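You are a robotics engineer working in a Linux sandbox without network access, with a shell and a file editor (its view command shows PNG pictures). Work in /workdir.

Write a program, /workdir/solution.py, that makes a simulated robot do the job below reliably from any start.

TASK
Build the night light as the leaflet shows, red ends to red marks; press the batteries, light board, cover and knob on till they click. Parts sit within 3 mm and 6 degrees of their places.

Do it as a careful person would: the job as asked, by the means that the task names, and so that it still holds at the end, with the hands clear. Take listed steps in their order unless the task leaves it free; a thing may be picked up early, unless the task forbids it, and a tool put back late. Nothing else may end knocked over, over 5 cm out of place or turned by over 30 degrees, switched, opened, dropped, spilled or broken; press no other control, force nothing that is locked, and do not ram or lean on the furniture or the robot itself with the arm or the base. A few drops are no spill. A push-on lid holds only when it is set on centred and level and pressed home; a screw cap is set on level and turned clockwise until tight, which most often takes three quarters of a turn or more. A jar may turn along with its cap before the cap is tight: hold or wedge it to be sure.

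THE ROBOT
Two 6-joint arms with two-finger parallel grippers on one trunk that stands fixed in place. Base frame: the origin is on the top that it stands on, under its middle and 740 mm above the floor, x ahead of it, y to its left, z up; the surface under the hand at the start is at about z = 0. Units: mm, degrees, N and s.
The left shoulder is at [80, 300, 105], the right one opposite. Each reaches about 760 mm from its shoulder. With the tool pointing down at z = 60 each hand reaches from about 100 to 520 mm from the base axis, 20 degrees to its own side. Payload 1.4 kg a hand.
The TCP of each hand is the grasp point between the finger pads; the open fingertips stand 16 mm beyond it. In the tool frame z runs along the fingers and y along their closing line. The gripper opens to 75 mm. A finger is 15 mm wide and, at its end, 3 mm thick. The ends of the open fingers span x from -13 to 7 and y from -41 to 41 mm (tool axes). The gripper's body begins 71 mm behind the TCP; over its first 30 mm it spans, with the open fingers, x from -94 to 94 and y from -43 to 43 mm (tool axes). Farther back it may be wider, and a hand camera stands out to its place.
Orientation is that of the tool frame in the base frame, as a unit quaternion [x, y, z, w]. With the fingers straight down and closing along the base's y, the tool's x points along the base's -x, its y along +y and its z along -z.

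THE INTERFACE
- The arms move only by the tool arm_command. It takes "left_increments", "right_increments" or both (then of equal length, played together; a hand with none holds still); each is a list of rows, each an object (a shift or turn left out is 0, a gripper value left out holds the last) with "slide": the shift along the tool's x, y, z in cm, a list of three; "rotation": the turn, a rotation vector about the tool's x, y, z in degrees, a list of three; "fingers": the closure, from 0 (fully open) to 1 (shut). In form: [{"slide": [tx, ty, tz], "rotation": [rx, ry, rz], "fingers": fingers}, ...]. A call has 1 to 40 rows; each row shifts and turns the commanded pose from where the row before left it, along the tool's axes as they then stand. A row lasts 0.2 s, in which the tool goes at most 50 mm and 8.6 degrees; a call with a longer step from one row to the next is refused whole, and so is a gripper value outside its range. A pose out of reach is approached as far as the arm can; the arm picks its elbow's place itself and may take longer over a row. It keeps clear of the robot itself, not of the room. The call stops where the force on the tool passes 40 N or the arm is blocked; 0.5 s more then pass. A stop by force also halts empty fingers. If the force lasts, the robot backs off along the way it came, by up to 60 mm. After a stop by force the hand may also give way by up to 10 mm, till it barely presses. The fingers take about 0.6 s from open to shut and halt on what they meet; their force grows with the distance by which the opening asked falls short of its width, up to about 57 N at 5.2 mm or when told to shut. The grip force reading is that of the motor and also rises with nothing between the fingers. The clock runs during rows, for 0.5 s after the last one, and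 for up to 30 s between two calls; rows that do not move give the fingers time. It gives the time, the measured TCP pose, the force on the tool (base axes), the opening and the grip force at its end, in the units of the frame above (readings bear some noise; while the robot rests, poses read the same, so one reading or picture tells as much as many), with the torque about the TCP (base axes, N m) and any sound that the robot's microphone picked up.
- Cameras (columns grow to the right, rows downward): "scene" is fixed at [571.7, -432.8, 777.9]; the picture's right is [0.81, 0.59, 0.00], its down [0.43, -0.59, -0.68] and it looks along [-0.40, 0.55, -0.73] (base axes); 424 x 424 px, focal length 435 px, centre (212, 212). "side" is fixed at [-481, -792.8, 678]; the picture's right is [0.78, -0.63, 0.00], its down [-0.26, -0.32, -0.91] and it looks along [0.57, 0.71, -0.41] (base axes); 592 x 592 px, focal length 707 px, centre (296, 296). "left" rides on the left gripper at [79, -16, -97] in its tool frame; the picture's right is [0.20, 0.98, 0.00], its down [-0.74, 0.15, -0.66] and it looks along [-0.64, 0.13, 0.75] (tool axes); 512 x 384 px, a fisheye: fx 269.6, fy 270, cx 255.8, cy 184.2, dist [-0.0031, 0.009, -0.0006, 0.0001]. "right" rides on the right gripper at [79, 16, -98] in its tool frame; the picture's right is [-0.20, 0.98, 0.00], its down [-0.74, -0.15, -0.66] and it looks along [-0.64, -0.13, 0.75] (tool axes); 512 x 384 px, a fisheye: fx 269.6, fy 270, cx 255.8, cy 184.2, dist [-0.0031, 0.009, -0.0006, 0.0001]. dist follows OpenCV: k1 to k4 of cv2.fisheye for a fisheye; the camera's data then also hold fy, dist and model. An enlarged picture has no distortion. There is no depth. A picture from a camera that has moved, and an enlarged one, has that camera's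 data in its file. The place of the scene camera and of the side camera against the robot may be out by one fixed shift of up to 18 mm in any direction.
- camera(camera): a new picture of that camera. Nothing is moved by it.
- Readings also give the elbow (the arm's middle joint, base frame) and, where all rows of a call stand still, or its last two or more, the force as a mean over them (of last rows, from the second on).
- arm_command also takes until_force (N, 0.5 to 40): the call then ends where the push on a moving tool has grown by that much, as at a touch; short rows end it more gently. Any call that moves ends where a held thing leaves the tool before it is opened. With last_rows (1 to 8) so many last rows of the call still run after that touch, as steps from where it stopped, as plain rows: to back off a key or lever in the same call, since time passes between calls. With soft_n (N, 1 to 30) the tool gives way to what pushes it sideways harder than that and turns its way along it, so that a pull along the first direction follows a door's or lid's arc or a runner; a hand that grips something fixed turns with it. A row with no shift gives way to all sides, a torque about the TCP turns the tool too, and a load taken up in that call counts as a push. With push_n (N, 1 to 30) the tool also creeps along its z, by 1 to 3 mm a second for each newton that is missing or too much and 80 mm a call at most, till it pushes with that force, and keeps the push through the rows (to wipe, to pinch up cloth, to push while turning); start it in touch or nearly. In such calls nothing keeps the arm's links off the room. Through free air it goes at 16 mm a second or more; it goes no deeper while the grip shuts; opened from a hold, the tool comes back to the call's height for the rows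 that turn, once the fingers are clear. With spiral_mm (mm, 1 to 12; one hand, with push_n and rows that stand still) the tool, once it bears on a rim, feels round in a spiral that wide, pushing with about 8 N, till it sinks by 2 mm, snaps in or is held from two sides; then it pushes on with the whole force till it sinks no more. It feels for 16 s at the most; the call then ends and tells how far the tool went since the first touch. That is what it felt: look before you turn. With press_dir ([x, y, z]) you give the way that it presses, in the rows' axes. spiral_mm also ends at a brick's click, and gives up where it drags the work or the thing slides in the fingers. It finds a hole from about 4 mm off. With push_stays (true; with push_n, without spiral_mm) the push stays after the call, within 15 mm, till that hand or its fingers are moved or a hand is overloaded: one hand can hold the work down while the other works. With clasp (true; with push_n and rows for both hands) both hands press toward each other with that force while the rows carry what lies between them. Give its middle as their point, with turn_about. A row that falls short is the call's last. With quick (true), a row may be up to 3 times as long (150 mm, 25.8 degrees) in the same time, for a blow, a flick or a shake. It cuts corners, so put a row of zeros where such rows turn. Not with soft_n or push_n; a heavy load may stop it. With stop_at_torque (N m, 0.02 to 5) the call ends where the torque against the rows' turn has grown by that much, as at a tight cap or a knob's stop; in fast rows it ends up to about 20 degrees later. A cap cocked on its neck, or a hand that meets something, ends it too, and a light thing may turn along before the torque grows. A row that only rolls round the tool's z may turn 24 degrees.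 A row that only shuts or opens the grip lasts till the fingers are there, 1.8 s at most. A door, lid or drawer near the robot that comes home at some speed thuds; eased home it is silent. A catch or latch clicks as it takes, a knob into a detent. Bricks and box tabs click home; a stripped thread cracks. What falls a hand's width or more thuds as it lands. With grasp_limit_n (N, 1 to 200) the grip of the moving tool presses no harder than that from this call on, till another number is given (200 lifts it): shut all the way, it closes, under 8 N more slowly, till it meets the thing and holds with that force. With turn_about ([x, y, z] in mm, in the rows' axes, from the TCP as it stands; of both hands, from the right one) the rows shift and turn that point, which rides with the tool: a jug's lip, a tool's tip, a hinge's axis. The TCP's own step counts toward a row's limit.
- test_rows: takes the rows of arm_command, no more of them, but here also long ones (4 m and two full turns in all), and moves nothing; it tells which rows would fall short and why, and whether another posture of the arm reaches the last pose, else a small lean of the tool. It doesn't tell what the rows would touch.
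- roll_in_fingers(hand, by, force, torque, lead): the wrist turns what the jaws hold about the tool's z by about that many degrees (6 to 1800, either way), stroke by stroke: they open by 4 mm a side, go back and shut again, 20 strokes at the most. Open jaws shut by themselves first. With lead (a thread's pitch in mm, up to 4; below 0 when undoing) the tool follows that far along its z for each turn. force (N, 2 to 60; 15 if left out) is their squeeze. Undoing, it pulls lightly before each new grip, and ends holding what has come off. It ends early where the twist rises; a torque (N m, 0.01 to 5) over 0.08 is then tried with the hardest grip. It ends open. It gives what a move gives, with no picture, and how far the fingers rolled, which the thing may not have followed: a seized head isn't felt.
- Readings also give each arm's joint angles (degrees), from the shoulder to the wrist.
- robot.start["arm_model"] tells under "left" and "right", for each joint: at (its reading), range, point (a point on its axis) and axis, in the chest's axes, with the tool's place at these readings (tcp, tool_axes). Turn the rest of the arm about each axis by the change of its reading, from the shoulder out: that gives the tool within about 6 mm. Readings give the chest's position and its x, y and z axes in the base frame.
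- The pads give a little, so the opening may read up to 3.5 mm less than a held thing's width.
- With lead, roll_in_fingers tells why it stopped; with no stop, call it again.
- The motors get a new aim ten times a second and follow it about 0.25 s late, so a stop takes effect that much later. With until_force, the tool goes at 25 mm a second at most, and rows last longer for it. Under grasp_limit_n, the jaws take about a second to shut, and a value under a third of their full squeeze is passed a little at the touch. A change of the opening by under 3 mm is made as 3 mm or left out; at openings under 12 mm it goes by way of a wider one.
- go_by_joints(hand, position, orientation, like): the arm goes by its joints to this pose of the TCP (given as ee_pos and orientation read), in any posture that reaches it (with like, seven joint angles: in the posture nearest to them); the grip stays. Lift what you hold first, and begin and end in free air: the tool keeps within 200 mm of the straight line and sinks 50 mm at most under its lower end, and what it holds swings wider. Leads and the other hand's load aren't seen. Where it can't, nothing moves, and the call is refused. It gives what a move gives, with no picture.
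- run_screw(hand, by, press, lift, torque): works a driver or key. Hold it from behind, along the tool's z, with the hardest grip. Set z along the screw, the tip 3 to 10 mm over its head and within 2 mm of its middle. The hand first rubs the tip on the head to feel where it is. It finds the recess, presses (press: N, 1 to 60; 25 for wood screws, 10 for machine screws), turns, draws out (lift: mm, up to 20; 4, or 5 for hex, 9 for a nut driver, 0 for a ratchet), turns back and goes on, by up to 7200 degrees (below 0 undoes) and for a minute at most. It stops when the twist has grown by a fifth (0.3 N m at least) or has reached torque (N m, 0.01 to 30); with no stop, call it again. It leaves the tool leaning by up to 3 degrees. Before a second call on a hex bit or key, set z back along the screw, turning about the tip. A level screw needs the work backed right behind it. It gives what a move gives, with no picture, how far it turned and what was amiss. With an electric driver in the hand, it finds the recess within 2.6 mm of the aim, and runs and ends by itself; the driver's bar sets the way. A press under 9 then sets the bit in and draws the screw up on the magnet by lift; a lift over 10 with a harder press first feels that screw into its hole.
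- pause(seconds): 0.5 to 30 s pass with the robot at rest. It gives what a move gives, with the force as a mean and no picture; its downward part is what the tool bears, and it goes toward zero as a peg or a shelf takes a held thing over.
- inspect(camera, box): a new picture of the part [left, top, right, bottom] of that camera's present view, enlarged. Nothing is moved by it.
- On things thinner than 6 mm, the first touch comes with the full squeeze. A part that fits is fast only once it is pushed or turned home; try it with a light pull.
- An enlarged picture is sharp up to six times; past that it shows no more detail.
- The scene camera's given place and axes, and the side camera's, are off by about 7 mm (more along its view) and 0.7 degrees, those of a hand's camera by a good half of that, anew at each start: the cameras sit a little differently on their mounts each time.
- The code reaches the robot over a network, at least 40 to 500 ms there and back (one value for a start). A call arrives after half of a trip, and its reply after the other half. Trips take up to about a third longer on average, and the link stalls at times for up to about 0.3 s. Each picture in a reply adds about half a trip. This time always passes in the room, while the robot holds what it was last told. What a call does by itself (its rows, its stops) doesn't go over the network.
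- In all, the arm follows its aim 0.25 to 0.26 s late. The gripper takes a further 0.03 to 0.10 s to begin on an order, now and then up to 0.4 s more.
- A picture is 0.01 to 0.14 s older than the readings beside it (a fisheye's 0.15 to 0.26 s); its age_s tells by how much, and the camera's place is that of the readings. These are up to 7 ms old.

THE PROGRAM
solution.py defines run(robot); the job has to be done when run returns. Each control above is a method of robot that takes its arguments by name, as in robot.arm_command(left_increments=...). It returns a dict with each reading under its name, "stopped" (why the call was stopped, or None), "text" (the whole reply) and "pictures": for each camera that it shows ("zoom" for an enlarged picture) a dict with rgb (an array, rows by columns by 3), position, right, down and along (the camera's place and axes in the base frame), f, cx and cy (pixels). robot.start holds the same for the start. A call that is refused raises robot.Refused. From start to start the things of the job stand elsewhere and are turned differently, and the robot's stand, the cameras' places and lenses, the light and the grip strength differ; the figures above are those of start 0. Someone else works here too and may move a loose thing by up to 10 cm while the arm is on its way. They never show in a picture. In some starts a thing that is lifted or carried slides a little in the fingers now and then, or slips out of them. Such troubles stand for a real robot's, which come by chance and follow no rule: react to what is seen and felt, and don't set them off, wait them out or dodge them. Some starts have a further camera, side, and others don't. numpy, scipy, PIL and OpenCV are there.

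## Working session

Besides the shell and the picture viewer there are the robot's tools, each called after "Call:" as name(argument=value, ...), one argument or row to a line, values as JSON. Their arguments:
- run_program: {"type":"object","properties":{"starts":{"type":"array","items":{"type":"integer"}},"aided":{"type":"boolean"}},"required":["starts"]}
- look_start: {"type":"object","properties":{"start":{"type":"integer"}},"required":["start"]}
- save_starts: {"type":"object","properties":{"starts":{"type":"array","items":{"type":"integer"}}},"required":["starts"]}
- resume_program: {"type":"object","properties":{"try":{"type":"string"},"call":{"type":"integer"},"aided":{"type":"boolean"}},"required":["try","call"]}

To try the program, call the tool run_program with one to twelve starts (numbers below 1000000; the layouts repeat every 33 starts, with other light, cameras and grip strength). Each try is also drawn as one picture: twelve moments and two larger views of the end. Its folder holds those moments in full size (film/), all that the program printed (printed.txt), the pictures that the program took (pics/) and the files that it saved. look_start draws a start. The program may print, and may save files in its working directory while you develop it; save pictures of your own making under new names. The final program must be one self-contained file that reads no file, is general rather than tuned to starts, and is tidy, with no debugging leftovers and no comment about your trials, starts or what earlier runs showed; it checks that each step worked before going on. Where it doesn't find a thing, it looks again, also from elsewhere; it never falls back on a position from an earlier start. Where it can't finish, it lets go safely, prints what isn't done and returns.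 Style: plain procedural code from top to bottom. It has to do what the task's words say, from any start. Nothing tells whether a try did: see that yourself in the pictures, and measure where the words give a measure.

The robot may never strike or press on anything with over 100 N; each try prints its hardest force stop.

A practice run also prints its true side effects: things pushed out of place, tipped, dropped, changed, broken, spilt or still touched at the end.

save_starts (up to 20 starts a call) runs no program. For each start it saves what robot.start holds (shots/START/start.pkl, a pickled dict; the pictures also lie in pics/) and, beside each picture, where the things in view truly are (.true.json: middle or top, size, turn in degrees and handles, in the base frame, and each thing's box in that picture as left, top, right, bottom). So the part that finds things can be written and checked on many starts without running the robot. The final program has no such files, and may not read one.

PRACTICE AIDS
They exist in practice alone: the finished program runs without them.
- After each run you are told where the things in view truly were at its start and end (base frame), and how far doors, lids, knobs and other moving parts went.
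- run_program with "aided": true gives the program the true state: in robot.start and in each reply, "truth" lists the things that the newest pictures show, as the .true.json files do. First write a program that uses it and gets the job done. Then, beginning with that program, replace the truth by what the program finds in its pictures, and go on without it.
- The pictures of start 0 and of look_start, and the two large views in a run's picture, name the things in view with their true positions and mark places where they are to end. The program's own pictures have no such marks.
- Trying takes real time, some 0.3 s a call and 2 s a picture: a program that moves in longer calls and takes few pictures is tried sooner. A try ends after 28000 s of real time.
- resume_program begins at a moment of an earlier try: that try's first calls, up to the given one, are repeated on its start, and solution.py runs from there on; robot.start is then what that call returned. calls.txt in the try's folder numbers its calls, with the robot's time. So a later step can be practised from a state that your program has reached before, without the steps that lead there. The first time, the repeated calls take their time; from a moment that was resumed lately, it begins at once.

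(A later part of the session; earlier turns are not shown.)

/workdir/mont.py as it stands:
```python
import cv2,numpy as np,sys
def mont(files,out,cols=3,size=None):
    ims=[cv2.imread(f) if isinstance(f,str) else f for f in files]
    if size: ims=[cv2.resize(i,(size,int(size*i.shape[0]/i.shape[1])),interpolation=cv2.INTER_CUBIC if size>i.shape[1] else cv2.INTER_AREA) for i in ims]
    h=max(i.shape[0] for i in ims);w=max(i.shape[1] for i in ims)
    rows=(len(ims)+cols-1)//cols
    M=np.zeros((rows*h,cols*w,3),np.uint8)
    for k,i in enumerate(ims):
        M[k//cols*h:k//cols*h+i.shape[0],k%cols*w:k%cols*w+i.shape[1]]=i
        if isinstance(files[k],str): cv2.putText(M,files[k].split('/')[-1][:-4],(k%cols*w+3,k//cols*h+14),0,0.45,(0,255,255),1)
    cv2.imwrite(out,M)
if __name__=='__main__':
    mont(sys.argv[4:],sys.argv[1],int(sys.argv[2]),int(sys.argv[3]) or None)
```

Call:
run_program(
  starts=[216,217,218,219,220,221,222,223,224,225],
)

```text
start 216: the program ran to its end; ended at 684 s after 375 calls; force stops 0; side effects: none; picture: runs/074_start216/film.png
truly, at the start (base frame, mm): lamp base middle [446.0, 118.0, 27.0], turned 158.0 degrees; wave panel middle [249.0, -31.0, 31.0], turned -127.0 degrees; hill panel middle [286.0, -58.0, 43.0], turned -127.0 degrees; mountain panel middle [323.0, -86.0, 56.0], turned -127.0 degrees; sun panel middle [358.0, -113.0, 70.0], turned -127.0 degrees; battery middle [488.0, 483.0, 7.0], turned 158.0 degrees; battery middle [593.0, 316.0, 7.0], turned -144.0 degrees; light board middle [567.0, 230.0, 8.0], turned -60.0 degrees; slotted cover middle [396.0, 344.0, 22.0], turned -119.0 degrees; dimmer knob middle [495.0, 303.0, 9.0], turned 25.0 degrees; panel rack middle [304.0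, -72.0, 10.0], turned -127.0 degrees; battery rest middle [527.0, 571.0, 7.0], turned -21.0 degrees; leaflet middle [659.0, 11.0, 133.0], turned -138.0 degrees
truly, at the end (base frame, mm): lamp base middle [443.0, 119.0, 27.0], turned 158.0 degrees; wave panel middle [443.0, 116.0, 65.0], turned 158.0 degrees; hill panel middle [438.0, 106.0, 77.0], turned -23.0 degrees; mountain panel middle [434.0, 96.0, 90.0], turned -22.0 degrees; sun panel middle [430.0, 86.0, 104.0], turned 157.0 degrees; battery middle [491.0, 129.0, 28.0], turned 157.0 degrees; battery middle [417.0, 160.0, 27.0], turned 157.0 degrees; light board middle [436.0, 101.0, 24.0], turned 158.0 degrees; slotted cover middle [443.0, 119.0, 32.0], turned 157.0 degrees; dimmer knob middle [454.0, 144.0, 51.0], turned 169.0 degrees; panel rack middle [303.0, -72.0, 10.0], turned -127.0 degrees
Trying again: the sun leans
The night light is built.

start 217: the program ran to its end; ended at 542 s after 283 calls; force stops 0; side effects: none; picture: runs/074_start217/film.png
truly, at the start (base frame, mm): lamp base middle [236.0, -22.0, 27.0], turned 177.0 degrees; wave panel middle [305.0, -233.0, 31.0], turned -66.0 degrees; hill panel middle [347.0, -214.0, 43.0], turned -66.0 degrees; mountain panel middle [389.0, -195.0, 56.0], turned -66.0 degrees; sun panel middle [430.0, -177.0, 70.0], turned -66.0 degrees; battery middle [359.0, 404.0, 7.0], turned 71.0 degrees; battery middle [532.0, 426.0, 7.0], turned 171.0 degrees; light board middle [127.0, 129.0, 8.0], turned -101.0 degrees; slotted cover middle [332.0, 141.0, 22.0], turned 39.0 degrees; dimmer knob middle [184.0, 258.0, 9.0], turned -96.0 degrees; panel rack middle [368.0, -204.0, 10.0], turned -66.0 degrees; battery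 rest middle [260.0, 430.0, 7.0], turned 0.0 degrees; leaflet middle [580.0, 59.0, 133.0], turned -89.0 degrees
truly, at the end (base frame, mm): lamp base middle [237.0, -22.0, 27.0], turned 178.0 degrees; wave panel middle [237.0, -25.0, 65.0], turned -3.0 degrees; hill panel middle [236.0, -36.0, 77.0], turned -2.0 degrees; mountain panel middle [235.0, -47.0, 90.0], turned -2.0 degrees; sun panel middle [235.0, -58.0, 104.0], turned -2.0 degrees; battery middle [198.0, 7.0, 28.0], turned 177.0 degrees; battery middle [278.0, 4.0, 28.0], turned 177.0 degrees; light board middle [236.0, -41.0, 24.0], turned 177.0 degrees; slotted cover middle [237.0, -22.0, 32.0], turned 178.0 degrees; dimmer knob middle [238.0, 5.0, 51.0], turned 110.0 degrees; battery rest middle [260.0, 430.0, 7.0], turned 0.0 degrees; panel rack middle [365.0, -206.0, 10.0], turned -66.0 degrees
Trying again: the second battery is not where it was
The night light is built.

start 218: the program ran to its end; ended at 566 s after 292 calls; force stops 0; side effects: none; picture: runs/074_start218/film.png
truly, at the start (base frame, mm): lamp base middle [217.0, -178.0, 27.0], turned -60.0 degrees; wave panel middle [202.0, -355.0, 31.0], turned -110.0 degrees; hill panel middle [245.0, -371.0, 43.0], turned -110.0 degrees; mountain panel middle [288.0, -387.0, 56.0], turned -110.0 degrees; sun panel middle [330.0, -402.0, 70.0], turned -110.0 degrees; battery middle [112.0, 176.0, 7.0], turned -152.0 degrees; battery middle [239.0, 342.0, 7.0], turned 40.0 degrees; light board middle [509.0, 108.0, 8.0], turned -121.0 degrees; slotted cover middle [175.0, 29.0, 22.0], turned 10.0 degrees; dimmer knob middle [346.0, 114.0, 9.0], turned 62.0 degrees; battery rest middle [260.0, 230.0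, 7.0], turned 0.0 degrees; panel rack middle [266.0, -379.0, 10.0], turned -110.0 degrees
truly, at the end (base frame, mm): lamp base middle [217.0, -178.0, 27.0], turned -59.0 degrees; wave panel middle [220.0, -177.0, 65.0], turned 121.0 degrees; hill panel middle [229.0, -172.0, 77.0], turned 121.0 degrees; mountain panel middle [238.0, -166.0, 90.0], turned 120.0 degrees; sun panel middle [248.0, -160.0, 104.0], turned -59.0 degrees; battery middle [173.0, -158.0, 28.0], turned -59.0 degrees; battery middle [214.0, -227.0, 27.0], turned -60.0 degrees; light board middle [234.0, -169.0, 24.0], turned -59.0 degrees; slotted cover middle [217.0, -178.0, 32.0], turned -59.0 degrees; dimmer knob middle [193.0, -193.0, 51.0], turned 62.0 degrees; battery rest middle [260.0, 230.0, 7.0], turned 0.0 degrees; panel rack middle [266.0, -379.0, 10.0], turned -110.0 degrees; leaflet middle [552.0, -209.0, 133.0], turned -94.0 degrees
Trying again: the right hand found no way
Trying again: the first battery is not where it was
The night light is built.

start 219: the program ran to its end; ended at 506 s after 292 calls; force stops 0; side effects: none; picture: runs/074_start219/film.png
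truly, at the start (base frame, mm): lamp base middle [135.0, -99.0, 27.0], turned -14.0 degrees; wave panel middle [283.0, -375.0, 31.0], turned -101.0 degrees; hill panel middle [328.0, -384.0, 43.0], turned -101.0 degrees; mountain panel middle [373.0, -393.0, 56.0], turned -101.0 degrees; sun panel middle [417.0, -401.0, 70.0], turned -101.0 degrees; battery middle [342.0, -128.0, 7.0], turned 149.0 degrees; battery middle [381.0, 297.0, 7.0], turned 68.0 degrees; light board middle [400.0, -37.0, 8.0], turned 90.0 degrees; slotted cover middle [227.0, 59.0, 22.0], turned -15.0 degrees; dimmer knob middle [409.0, 86.0, 9.0], turned -8.0 degrees; battery rest middle [260.0, 230.0, 7.0], turned 0.0 degrees; panel rack middle [351.0, -388.0, 10.0], turned -101.0 degrees; leaflet middle [615.0, -62.0, 133.0], turned -89.0 degrees
truly, at the end (base frame, mm): lamp base middle [136.0, -99.0, 27.0], turned -14.0 degrees; wave panel middle [136.0, -96.0, 65.0], turned -14.0 degrees; hill panel middle [139.0, -85.0, 77.0], turned -14.0 degrees; mountain panel middle [141.0, -75.0, 90.0], turned 166.0 degrees; sun panel middle [144.0, -64.0, 104.0], turned -14.0 degrees; battery middle [90.0, -116.0, 27.0], turned -14.0 degrees; battery middle [168.0, -136.0, 27.0], turned -14.0 degrees; light board middle [140.0, -80.0, 24.0], turned -14.0 degrees; slotted cover middle [136.0, -99.0, 32.0], turned -14.0 degrees; dimmer knob middle [129.0, -126.0, 51.0], turned 6.0 degrees; battery rest middle [260.0, 230.0, 7.0], turned 0.0 degrees; panel rack middle [351.0, -388.0, 10.0], turned -101.0 degrees
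Trying again: the base has moved
The night light is built.

start 220: the program ran to its end; ended at 649 s after 346 calls; force stops 0; side effects: none; picture: runs/074_start220/film.png
truly, at the start (base frame, mm): lamp base middle [312.0, -202.0, 27.0], turned 169.0 degrees; wave panel middle [130.0, -420.0, 31.0], turned -88.0 degrees; hill panel middle [176.0, -418.0, 43.0], turned -88.0 degrees; mountain panel middle [222.0, -417.0, 56.0], turned -88.0 degrees; sun panel middle [267.0, -416.0, 70.0], turned -88.0 degrees; battery middle [350.0, 60.0, 7.0], turned 152.0 degrees; battery middle [432.0, 32.0, 7.0], turned -14.0 degrees; light board middle [459.0, 156.0, 8.0], turned -159.0 degrees; slotted cover middle [206.0, 19.0, 22.0], turned -39.0 degrees; dimmer knob middle [30.0, 174.0, 9.0], turned -46.0 degrees; panel rack middle [199.0, -418.0, 10.0], turned -88.0 degrees; battery rest middle [260.0, 230.0, 7.0], turned 0.0 degrees
truly, at the end (base frame, mm): lamp base middle [314.0, -202.0, 27.0], turned 169.0 degrees; wave panel middle [313.0, -204.0, 65.0], turned -11.0 degrees; hill panel middle [311.0, -215.0, 77.0], turned -11.0 degrees; mountain panel middle [309.0, -226.0, 90.0], turned -11.0 degrees; sun panel middle [307.0, -236.0, 104.0], turned -11.0 degrees; battery middle [358.0, -182.0, 28.0], turned 170.0 degrees; battery middle [279.0, -167.0, 28.0], turned 170.0 degrees; light board middle [310.0, -220.0, 24.0], turned 169.0 degrees; slotted cover middle [314.0, -202.0, 32.0], turned 169.0 degrees; dimmer knob middle [319.0, -174.0, 51.0], turned 63.0 degrees; battery rest middle [260.0, 230.0, 7.0], turned 0.0 degrees; panel rack middle [199.0, -418.0, 10.0], turned -88.0 degrees
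The night light is built.

start 221: the program ran to its end; ended at 561 s after 291 calls; force stops 0; side effects: none; picture: runs/074_start221/film.png
truly, at the start (base frame, mm): lamp base middle [207.0, -154.0, 27.0], turned -10.0 degrees; wave panel middle [309.0, -391.0, 31.0], turned -63.0 degrees; hill panel middle [350.0, -370.0, 43.0], turned -63.0 degrees; mountain panel middle [391.0, -349.0, 56.0], turned -63.0 degrees; sun panel middle [434.0, -327.0, 70.0], turned -63.0 degrees; battery middle [364.0, 337.0, 7.0], turned 123.0 degrees; battery middle [223.0, 109.0, 7.0], turned -19.0 degrees; light board middle [61.0, 113.0, 8.0], turned -139.0 degrees; slotted cover middle [206.0, 5.0, 22.0], turned -169.0 degrees; dimmer knob middle [418.0, -37.0, 9.0], turned -102.0 degrees; panel rack middle [371.0, -359.0, 10.0], turned -63.0 degrees; battery rest middle [260.0, 230.0, 7.0], turned 0.0 degrees; leaflet middle [598.0, -96.0, 133.0], turned -92.0 degrees
truly, at the end (base frame, mm): lamp base middle [207.0, -154.0, 27.0], turned -10.0 degrees; wave panel middle [207.0, -152.0, 65.0], turned -10.0 degrees; hill panel middle [209.0, -141.0, 77.0], turned -10.0 degrees; mountain panel middle [211.0, -130.0, 90.0], turned -10.0 degrees; sun panel middle [213.0, -119.0, 104.0], turned -10.0 degrees; battery middle [241.0, -188.0, 27.0], turned -10.0 degrees; battery middle [162.0, -175.0, 28.0], turned -10.0 degrees; light board middle [210.0, -135.0, 24.0], turned -10.0 degrees; slotted cover middle [207.0, -154.0, 32.0], turned -10.0 degrees; dimmer knob middle [202.0, -181.0, 51.0], turned 142.0 degrees; battery rest middle [260.0, 230.0, 7.0], turned 0.0 degrees; panel rack middle [371.0, -359.0, 10.0], turned -63.0 degrees
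The night light is built.

start 222: the program ran to its end; ended at 587 s after 331 calls; force stops 0; side effects: none; picture: runs/074_start222/film.png
truly, at the start (base frame, mm): lamp base middle [391.0, 204.0, 27.0], turned 68.0 degrees; wave panel middle [211.0, 32.0, 31.0], turned -96.0 degrees; hill panel middle [257.0, 27.0, 43.0], turned -96.0 degrees; mountain panel middle [302.0, 22.0, 56.0], turned -96.0 degrees; sun panel middle [347.0, 17.0, 70.0], turned -96.0 degrees; battery middle [368.0, 613.0, 7.0], turned 27.0 degrees; battery middle [391.0, 554.0, 7.0], turned 7.0 degrees; light board middle [505.0, 597.0, 8.0], turned -4.0 degrees; slotted cover middle [272.0, 441.0, 22.0], turned 87.0 degrees; dimmer knob middle [184.0, 504.0, 9.0], turned 130.0 degrees; battery rest middle [260.0, 630.0, 7.0], turned 0.0 degrees; panel rack middle [279.0, 25.0, 10.0], turned -96.0 degrees
truly, at the end (base frame, mm): lamp base middle [392.0, 203.0, 27.0], turned 69.0 degrees; wave panel middle [390.0, 204.0, 65.0], turned 68.0 degrees; hill panel middle [380.0, 209.0, 77.0], turned -111.0 degrees; mountain panel middle [369.0, 212.0, 90.0], turned -112.0 degrees; sun panel middle [359.0, 216.0, 104.0], turned -112.0 degrees; battery middle [433.0, 230.0, 28.0], turned 68.0 degrees; battery middle [404.0, 156.0, 28.0], turned 68.0 degrees; light board middle [375.0, 210.0, 24.0], turned 69.0 degrees; slotted cover middle [392.0, 203.0, 32.0], turned 68.0 degrees; dimmer knob middle [418.0, 193.0, 51.0], turned -163.0 degrees; panel rack middle [277.0, 25.0, 10.0], turned -96.0 degrees; battery rest middle [260.0, 630.0, 7.0], turned 0.0 degrees
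The night light is built.

start 223: the program ran to its end; ended at 801 s after 424 calls; force stops 0; side effects: none; picture: runs/074_start223/film.png
truly, at the start (base frame, mm): lamp base middle [301.0, -4.0, 27.0], turned -151.0 degrees; wave panel middle [255.0, -220.0, 31.0], turned -120.0 degrees; hill panel middle [295.0, -243.0, 43.0], turned -120.0 degrees; mountain panel middle [334.0, -267.0, 56.0], turned -120.0 degrees; sun panel middle [373.0, -289.0, 70.0], turned -120.0 degrees; battery middle [-39.0, 226.0, 7.0], turned 19.0 degrees; battery middle [384.0, 227.0, 7.0], turned 42.0 degrees; light board middle [381.0, 417.0, 8.0], turned 124.0 degrees; slotted cover middle [258.0, 218.0, 22.0], turned -93.0 degrees; dimmer knob middle [148.0, 37.0, 9.0], turned -164.0 degrees; panel rack middle [314.0, -255.0, 10.0], turned -120.0 degrees; battery rest middle [210.0, 380.0, 7.0], turned 0.0 degrees; leaflet middle [573.0, 36.0, 133.0], turned -92.0 degrees
truly, at the end (base frame, mm): lamp base middle [301.0, -3.0, 27.0], turned -151.0 degrees; wave panel middle [303.0, -6.0, 65.0], turned -151.0 degrees; hill panel middle [308.0, -15.0, 77.0], turned -151.0 degrees; mountain panel middle [313.0, -25.0, 90.0], turned -151.0 degrees; sun panel middle [318.0, -35.0, 104.0], turned -151.0 degrees; battery middle [323.0, 41.0, 28.0], turned -151.0 degrees; battery middle [253.0, 2.0, 28.0], turned -151.0 degrees; light board middle [311.0, -20.0, 24.0], turned -151.0 degrees; slotted cover middle [301.0, -3.0, 32.0], turned -151.0 degrees; dimmer knob middle [288.0, 21.0, 51.0], turned 16.0 degrees; battery rest middle [210.0, 380.0, 7.0], turned 0.0 degrees; panel rack middle [313.0, -254.0, 10.0], turned -121.0 degrees
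Trying again: the first battery is not where it was
Trying again: the first battery is not where it was
Trying again: the first battery is not where it was
Trying again: the first battery is not where it was
Trying again: the base has moved
The night light is built.

start 224: the program ran to its end; ended at 527 s after 292 calls; force stops 0; side effects: none; picture: runs/074_start224/film.png
truly, at the start (base frame, mm): lamp base middle [301.0, -47.0, 27.0], turned 15.0 degrees; wave panel middle [224.0, -288.0, 31.0], turned -106.0 degrees; hill panel middle [268.0, -301.0, 43.0], turned -106.0 degrees; mountain panel middle [312.0, -314.0, 56.0], turned -106.0 degrees; sun panel middle [355.0, -326.0, 70.0], turned -106.0 degrees; battery middle [180.0, 371.0, 7.0], turned -92.0 degrees; battery middle [379.0, 371.0, 7.0], turned -24.0 degrees; light board middle [322.0, 233.0, 8.0], turned 18.0 degrees; slotted cover middle [127.0, 116.0, 22.0], turned -163.0 degrees; dimmer knob middle [385.0, 322.0, 9.0], turned -11.0 degrees; panel rack middle [290.0, -307.0, 10.0], turned -106.0 degrees; battery rest middle [260.0, 330.0, 7.0], turned 0.0 degrees; leaflet middle [548.0, 54.0, 133.0], turned -84.0 degrees
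truly, at the end (base frame, mm): lamp base middle [300.0, -48.0, 27.0], turned 15.0 degrees; wave panel middle [299.0, -46.0, 65.0], turned -165.0 degrees; hill panel middle [296.0, -35.0, 77.0], turned 15.0 degrees; mountain panel middle [293.0, -24.0, 90.0], turned -165.0 degrees; sun panel middle [290.0, -14.0, 104.0], turned -165.0 degrees; battery middle [345.0, -64.0, 27.0], turned 15.0 degrees; battery middle [268.0, -85.0, 27.0], turned 15.0 degrees; light board middle [295.0, -30.0, 24.0], turned 15.0 degrees; slotted cover middle [300.0, -48.0, 32.0], turned 15.0 degrees; dimmer knob middle [307.0, -75.0, 51.0], turned 169.0 degrees; panel rack middle [290.0, -307.0, 10.0], turned -107.0 degrees; battery rest middle [260.0, 330.0, 7.0], turned 0.0 degrees
The night light is built.

start 225: the program ran to its end; ended at 657 s after 375 calls; force stops 0; side effects: none; picture: runs/074_start225/film.png
truly, at the start (base frame, mm): lamp base middle [275.0, -106.0, 27.0], turned 168.0 degrees; wave panel middle [289.0, -302.0, 31.0], turned -98.0 degrees; hill panel middle [334.0, -309.0, 43.0], turned -98.0 degrees; mountain panel middle [380.0, -315.0, 56.0], turned -98.0 degrees; sun panel middle [424.0, -322.0, 70.0], turned -98.0 degrees; battery middle [137.0, 181.0, 7.0], turned -89.0 degrees; battery middle [394.0, 326.0, 7.0], turned 179.0 degrees; light board middle [427.0, -133.0, 8.0], turned -7.0 degrees; slotted cover middle [326.0, 130.0, 22.0], turned 23.0 degrees; dimmer knob middle [79.0, 44.0, 9.0], turned 79.0 degrees; panel rack middle [357.0, -312.0, 10.0], turned -98.0 degrees; battery rest middle [260.0, 330.0, 7.0], turned 0.0 degrees; leaflet middle [609.0, -14.0, 133.0], turned -96.0 degrees
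truly, at the end (base frame, mm): lamp base middle [275.0, -105.0, 27.0], turned 169.0 degrees; wave panel middle [275.0, -108.0, 65.0], turned -11.0 degrees; hill panel middle [272.0, -119.0, 77.0], turned -11.0 degrees; mountain panel middle [270.0, -129.0, 90.0], turned -11.0 degrees; sun panel middle [268.0, -140.0, 104.0], turned 169.0 degrees; battery middle [320.0, -86.0, 27.0], turned 169.0 degrees; light board middle [271.0, -124.0, 24.0], turned 169.0 degrees; slotted cover middle [275.0, -105.0, 32.0], turned 169.0 degrees; dimmer knob middle [280.0, -78.0, 51.0], turned 143.0 degrees; battery rest middle [260.0, 330.0, 7.0], turned 0.0 degrees; panel rack middle [373.0, -315.0, 10.0], turned -98.0 degrees
The night light is built.
```

```bash
cd /workdir && md5sum solution.py runs/074_start225/solution.py && python3 - <<'E'
s=open('measure.py').read()
a=s.index('D={'); b=s.index('want=')
D='''D={216:"443 119 27 158;443 116 65 158;438 106 77 -23;434 96 90 -22;430 86 104 157;491 129 28 157;417 160 27 157;436 101 24 158;443 119 32 157;454 144 51 0",
217:"237 -22 27 178;237 -25 65 -3;236 -36 77 -2;235 -47 90 -2;235 -58 104 -2;198 7 28 177;278 4 28 177;236 -41 24 177;237 -22 32 178;238 5 51 0",
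218:"217 -178 27 -59;220 -177 65 121;229 -172 77 121;238 -166 90 120;248 -160 104 -59;173 -158 28 -59;214 -227 27 -60;234 -169 24 -59;217 -178 32 -59;193 -193 51 0",
219:"136 -99 27 -14;136 -96 65 -14;139 -85 77 -14;141 -75 90 166;144 -64 104 -14;90 -116 27 -14;168 -136 27 -14;140 -80 24 -14;136 -99 32 -14;129 -126 51 0",
220:"314 -202 27 169;313 -204 65 -11;311 -215 77 -11;309 -226 90 -11;307 -236 104 -11;358 -182 28 170;279 -167 28 170;310 -220 24 169;314 -202 32 169;319 -174 51 0",
221:"207 -154 27 -10;207 -152 65 -10;209 -141 77 -10;211 -130 90 -10;213 -119 104 -10;241 -188 27 -10;162 -175 28 -10;210 -135 24 -10;207 -154 32 -10;202 -181 51 0",
222:"392 203 27 69;390 204 65 68;380 209 77 -111;369 212 90 -112;359 216 104 -112;433 230 28 68;404 156 28 68;375 210 24 69;392 203 32 68;418 193 51 0",
223:"301 -3 27 -151;303 -6 65 -151;308 -15 77 -151;313 -25 90 -151;318 -35 104 -151;323 41 28 -151;253 2 28 -151;311 -20 24 -151;301 -3 32 -151;288 21 51 0",
224:"300 -48 27 15;299 -46 65 -165;296 -35 77 15;293 -24 90 -165;290 -14 104 -165;345 -64 27 15;268 -85 27 15;295 -30 24 15;300 -48 32 15;307 -75 51 0",
225:"275 -105 27 169;275 -108 65 -11;272 -119 77 -11;270 -129 90 -11;268 -140 104 169;320 -86 27 169;320 -86 27 169;271 -124 24 169;275 -105 32 169;280 -78 51 0"}
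'''
open('measure.py','w').write(s[:a]+D+s[b:])
E
python3 measure.py; rm -f v/*.png; P=runs/074_start225/pics; ls $P/*.png | wc -l; python3 mont.py v/a.png 11 170 $(ls $P/*.png | tail -n +12); python3 mont.py v/b.png 6 320 runs/074_start225/film/*.png
```

```text
c27f856aa8d97653bae9e46dcb957f99  solution.py
c27f856aa8d97653bae9e46dcb957f99  runs/074_start225/solution.py
216 worst mm 1.2 worst deg 1.0 both bays True
217 worst mm 1.3 worst deg 1.0 both bays True
218 worst mm 1.1 worst deg 1.0 both bays True
219 worst mm 1.0 worst deg 0.0 both bays True
220 worst mm 1.2 worst deg 1.0 both bays True
221 worst mm 1.0 worst deg 0.0 both bays True
222 worst mm 1.3 worst deg 1.0 both bays True
223 worst mm 1.1 worst deg 0.0 both bays True
224 worst mm 1.2 worst deg 0.0 both bays True
225 worst mm 1.1 worst deg 0.0 both bays False
127
```

View /workdir/v/a.png

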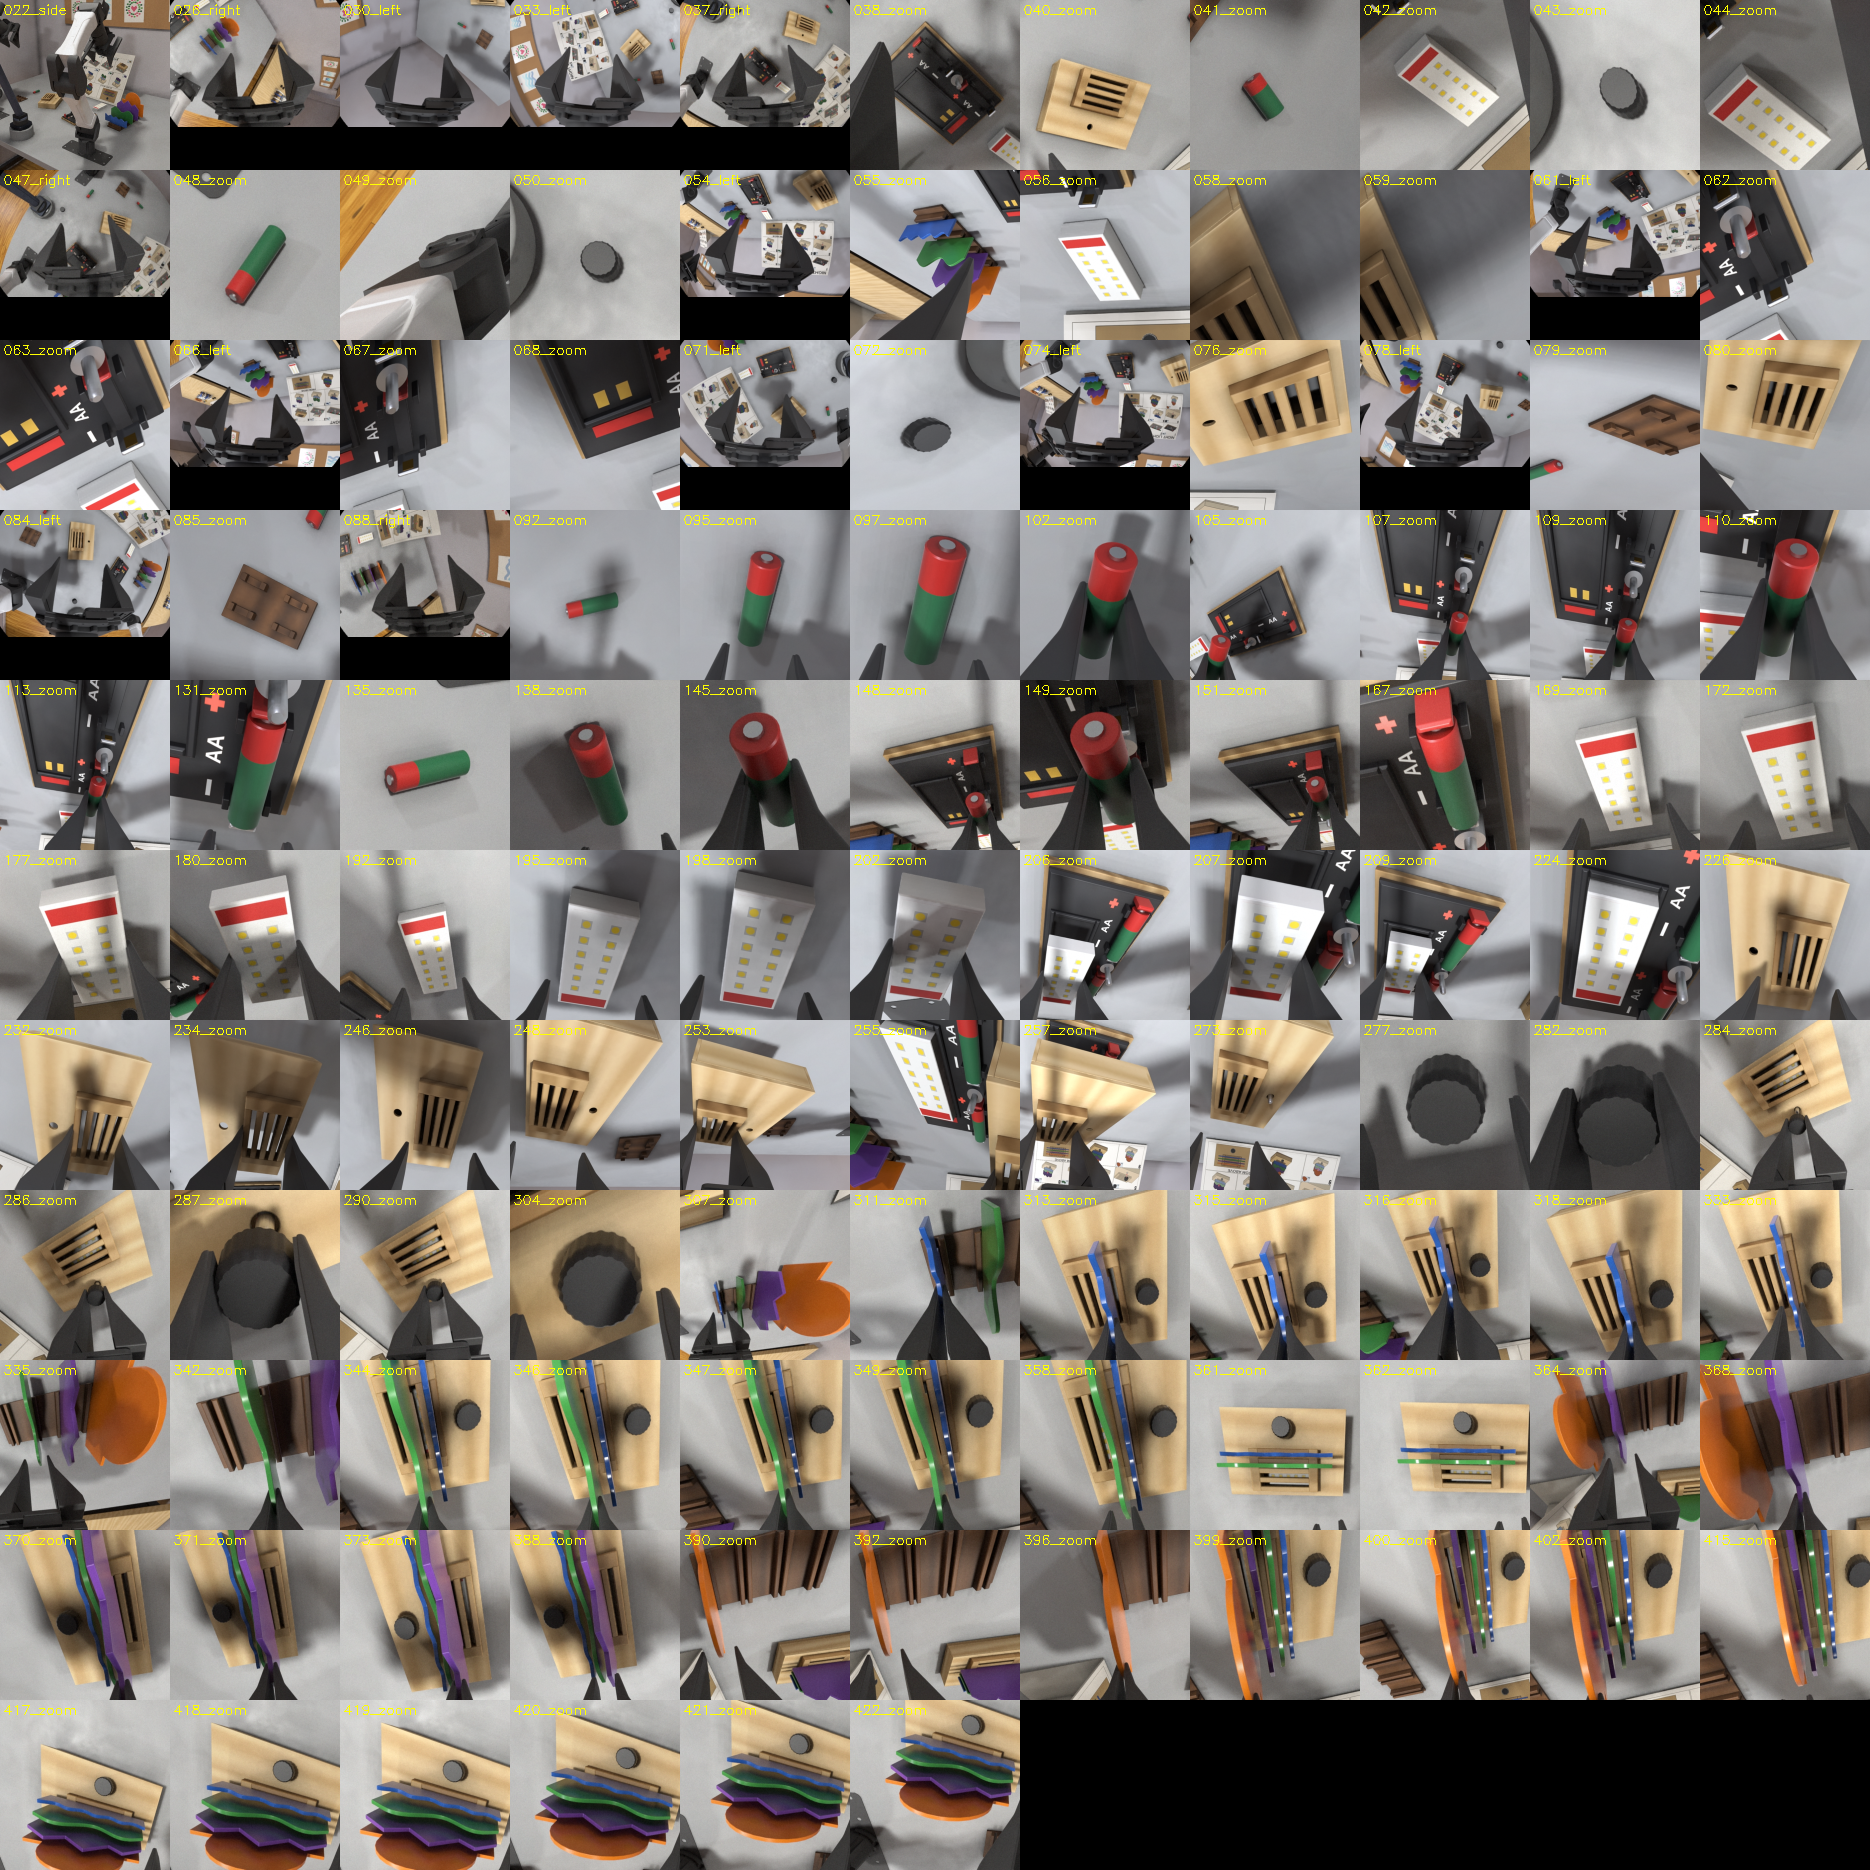

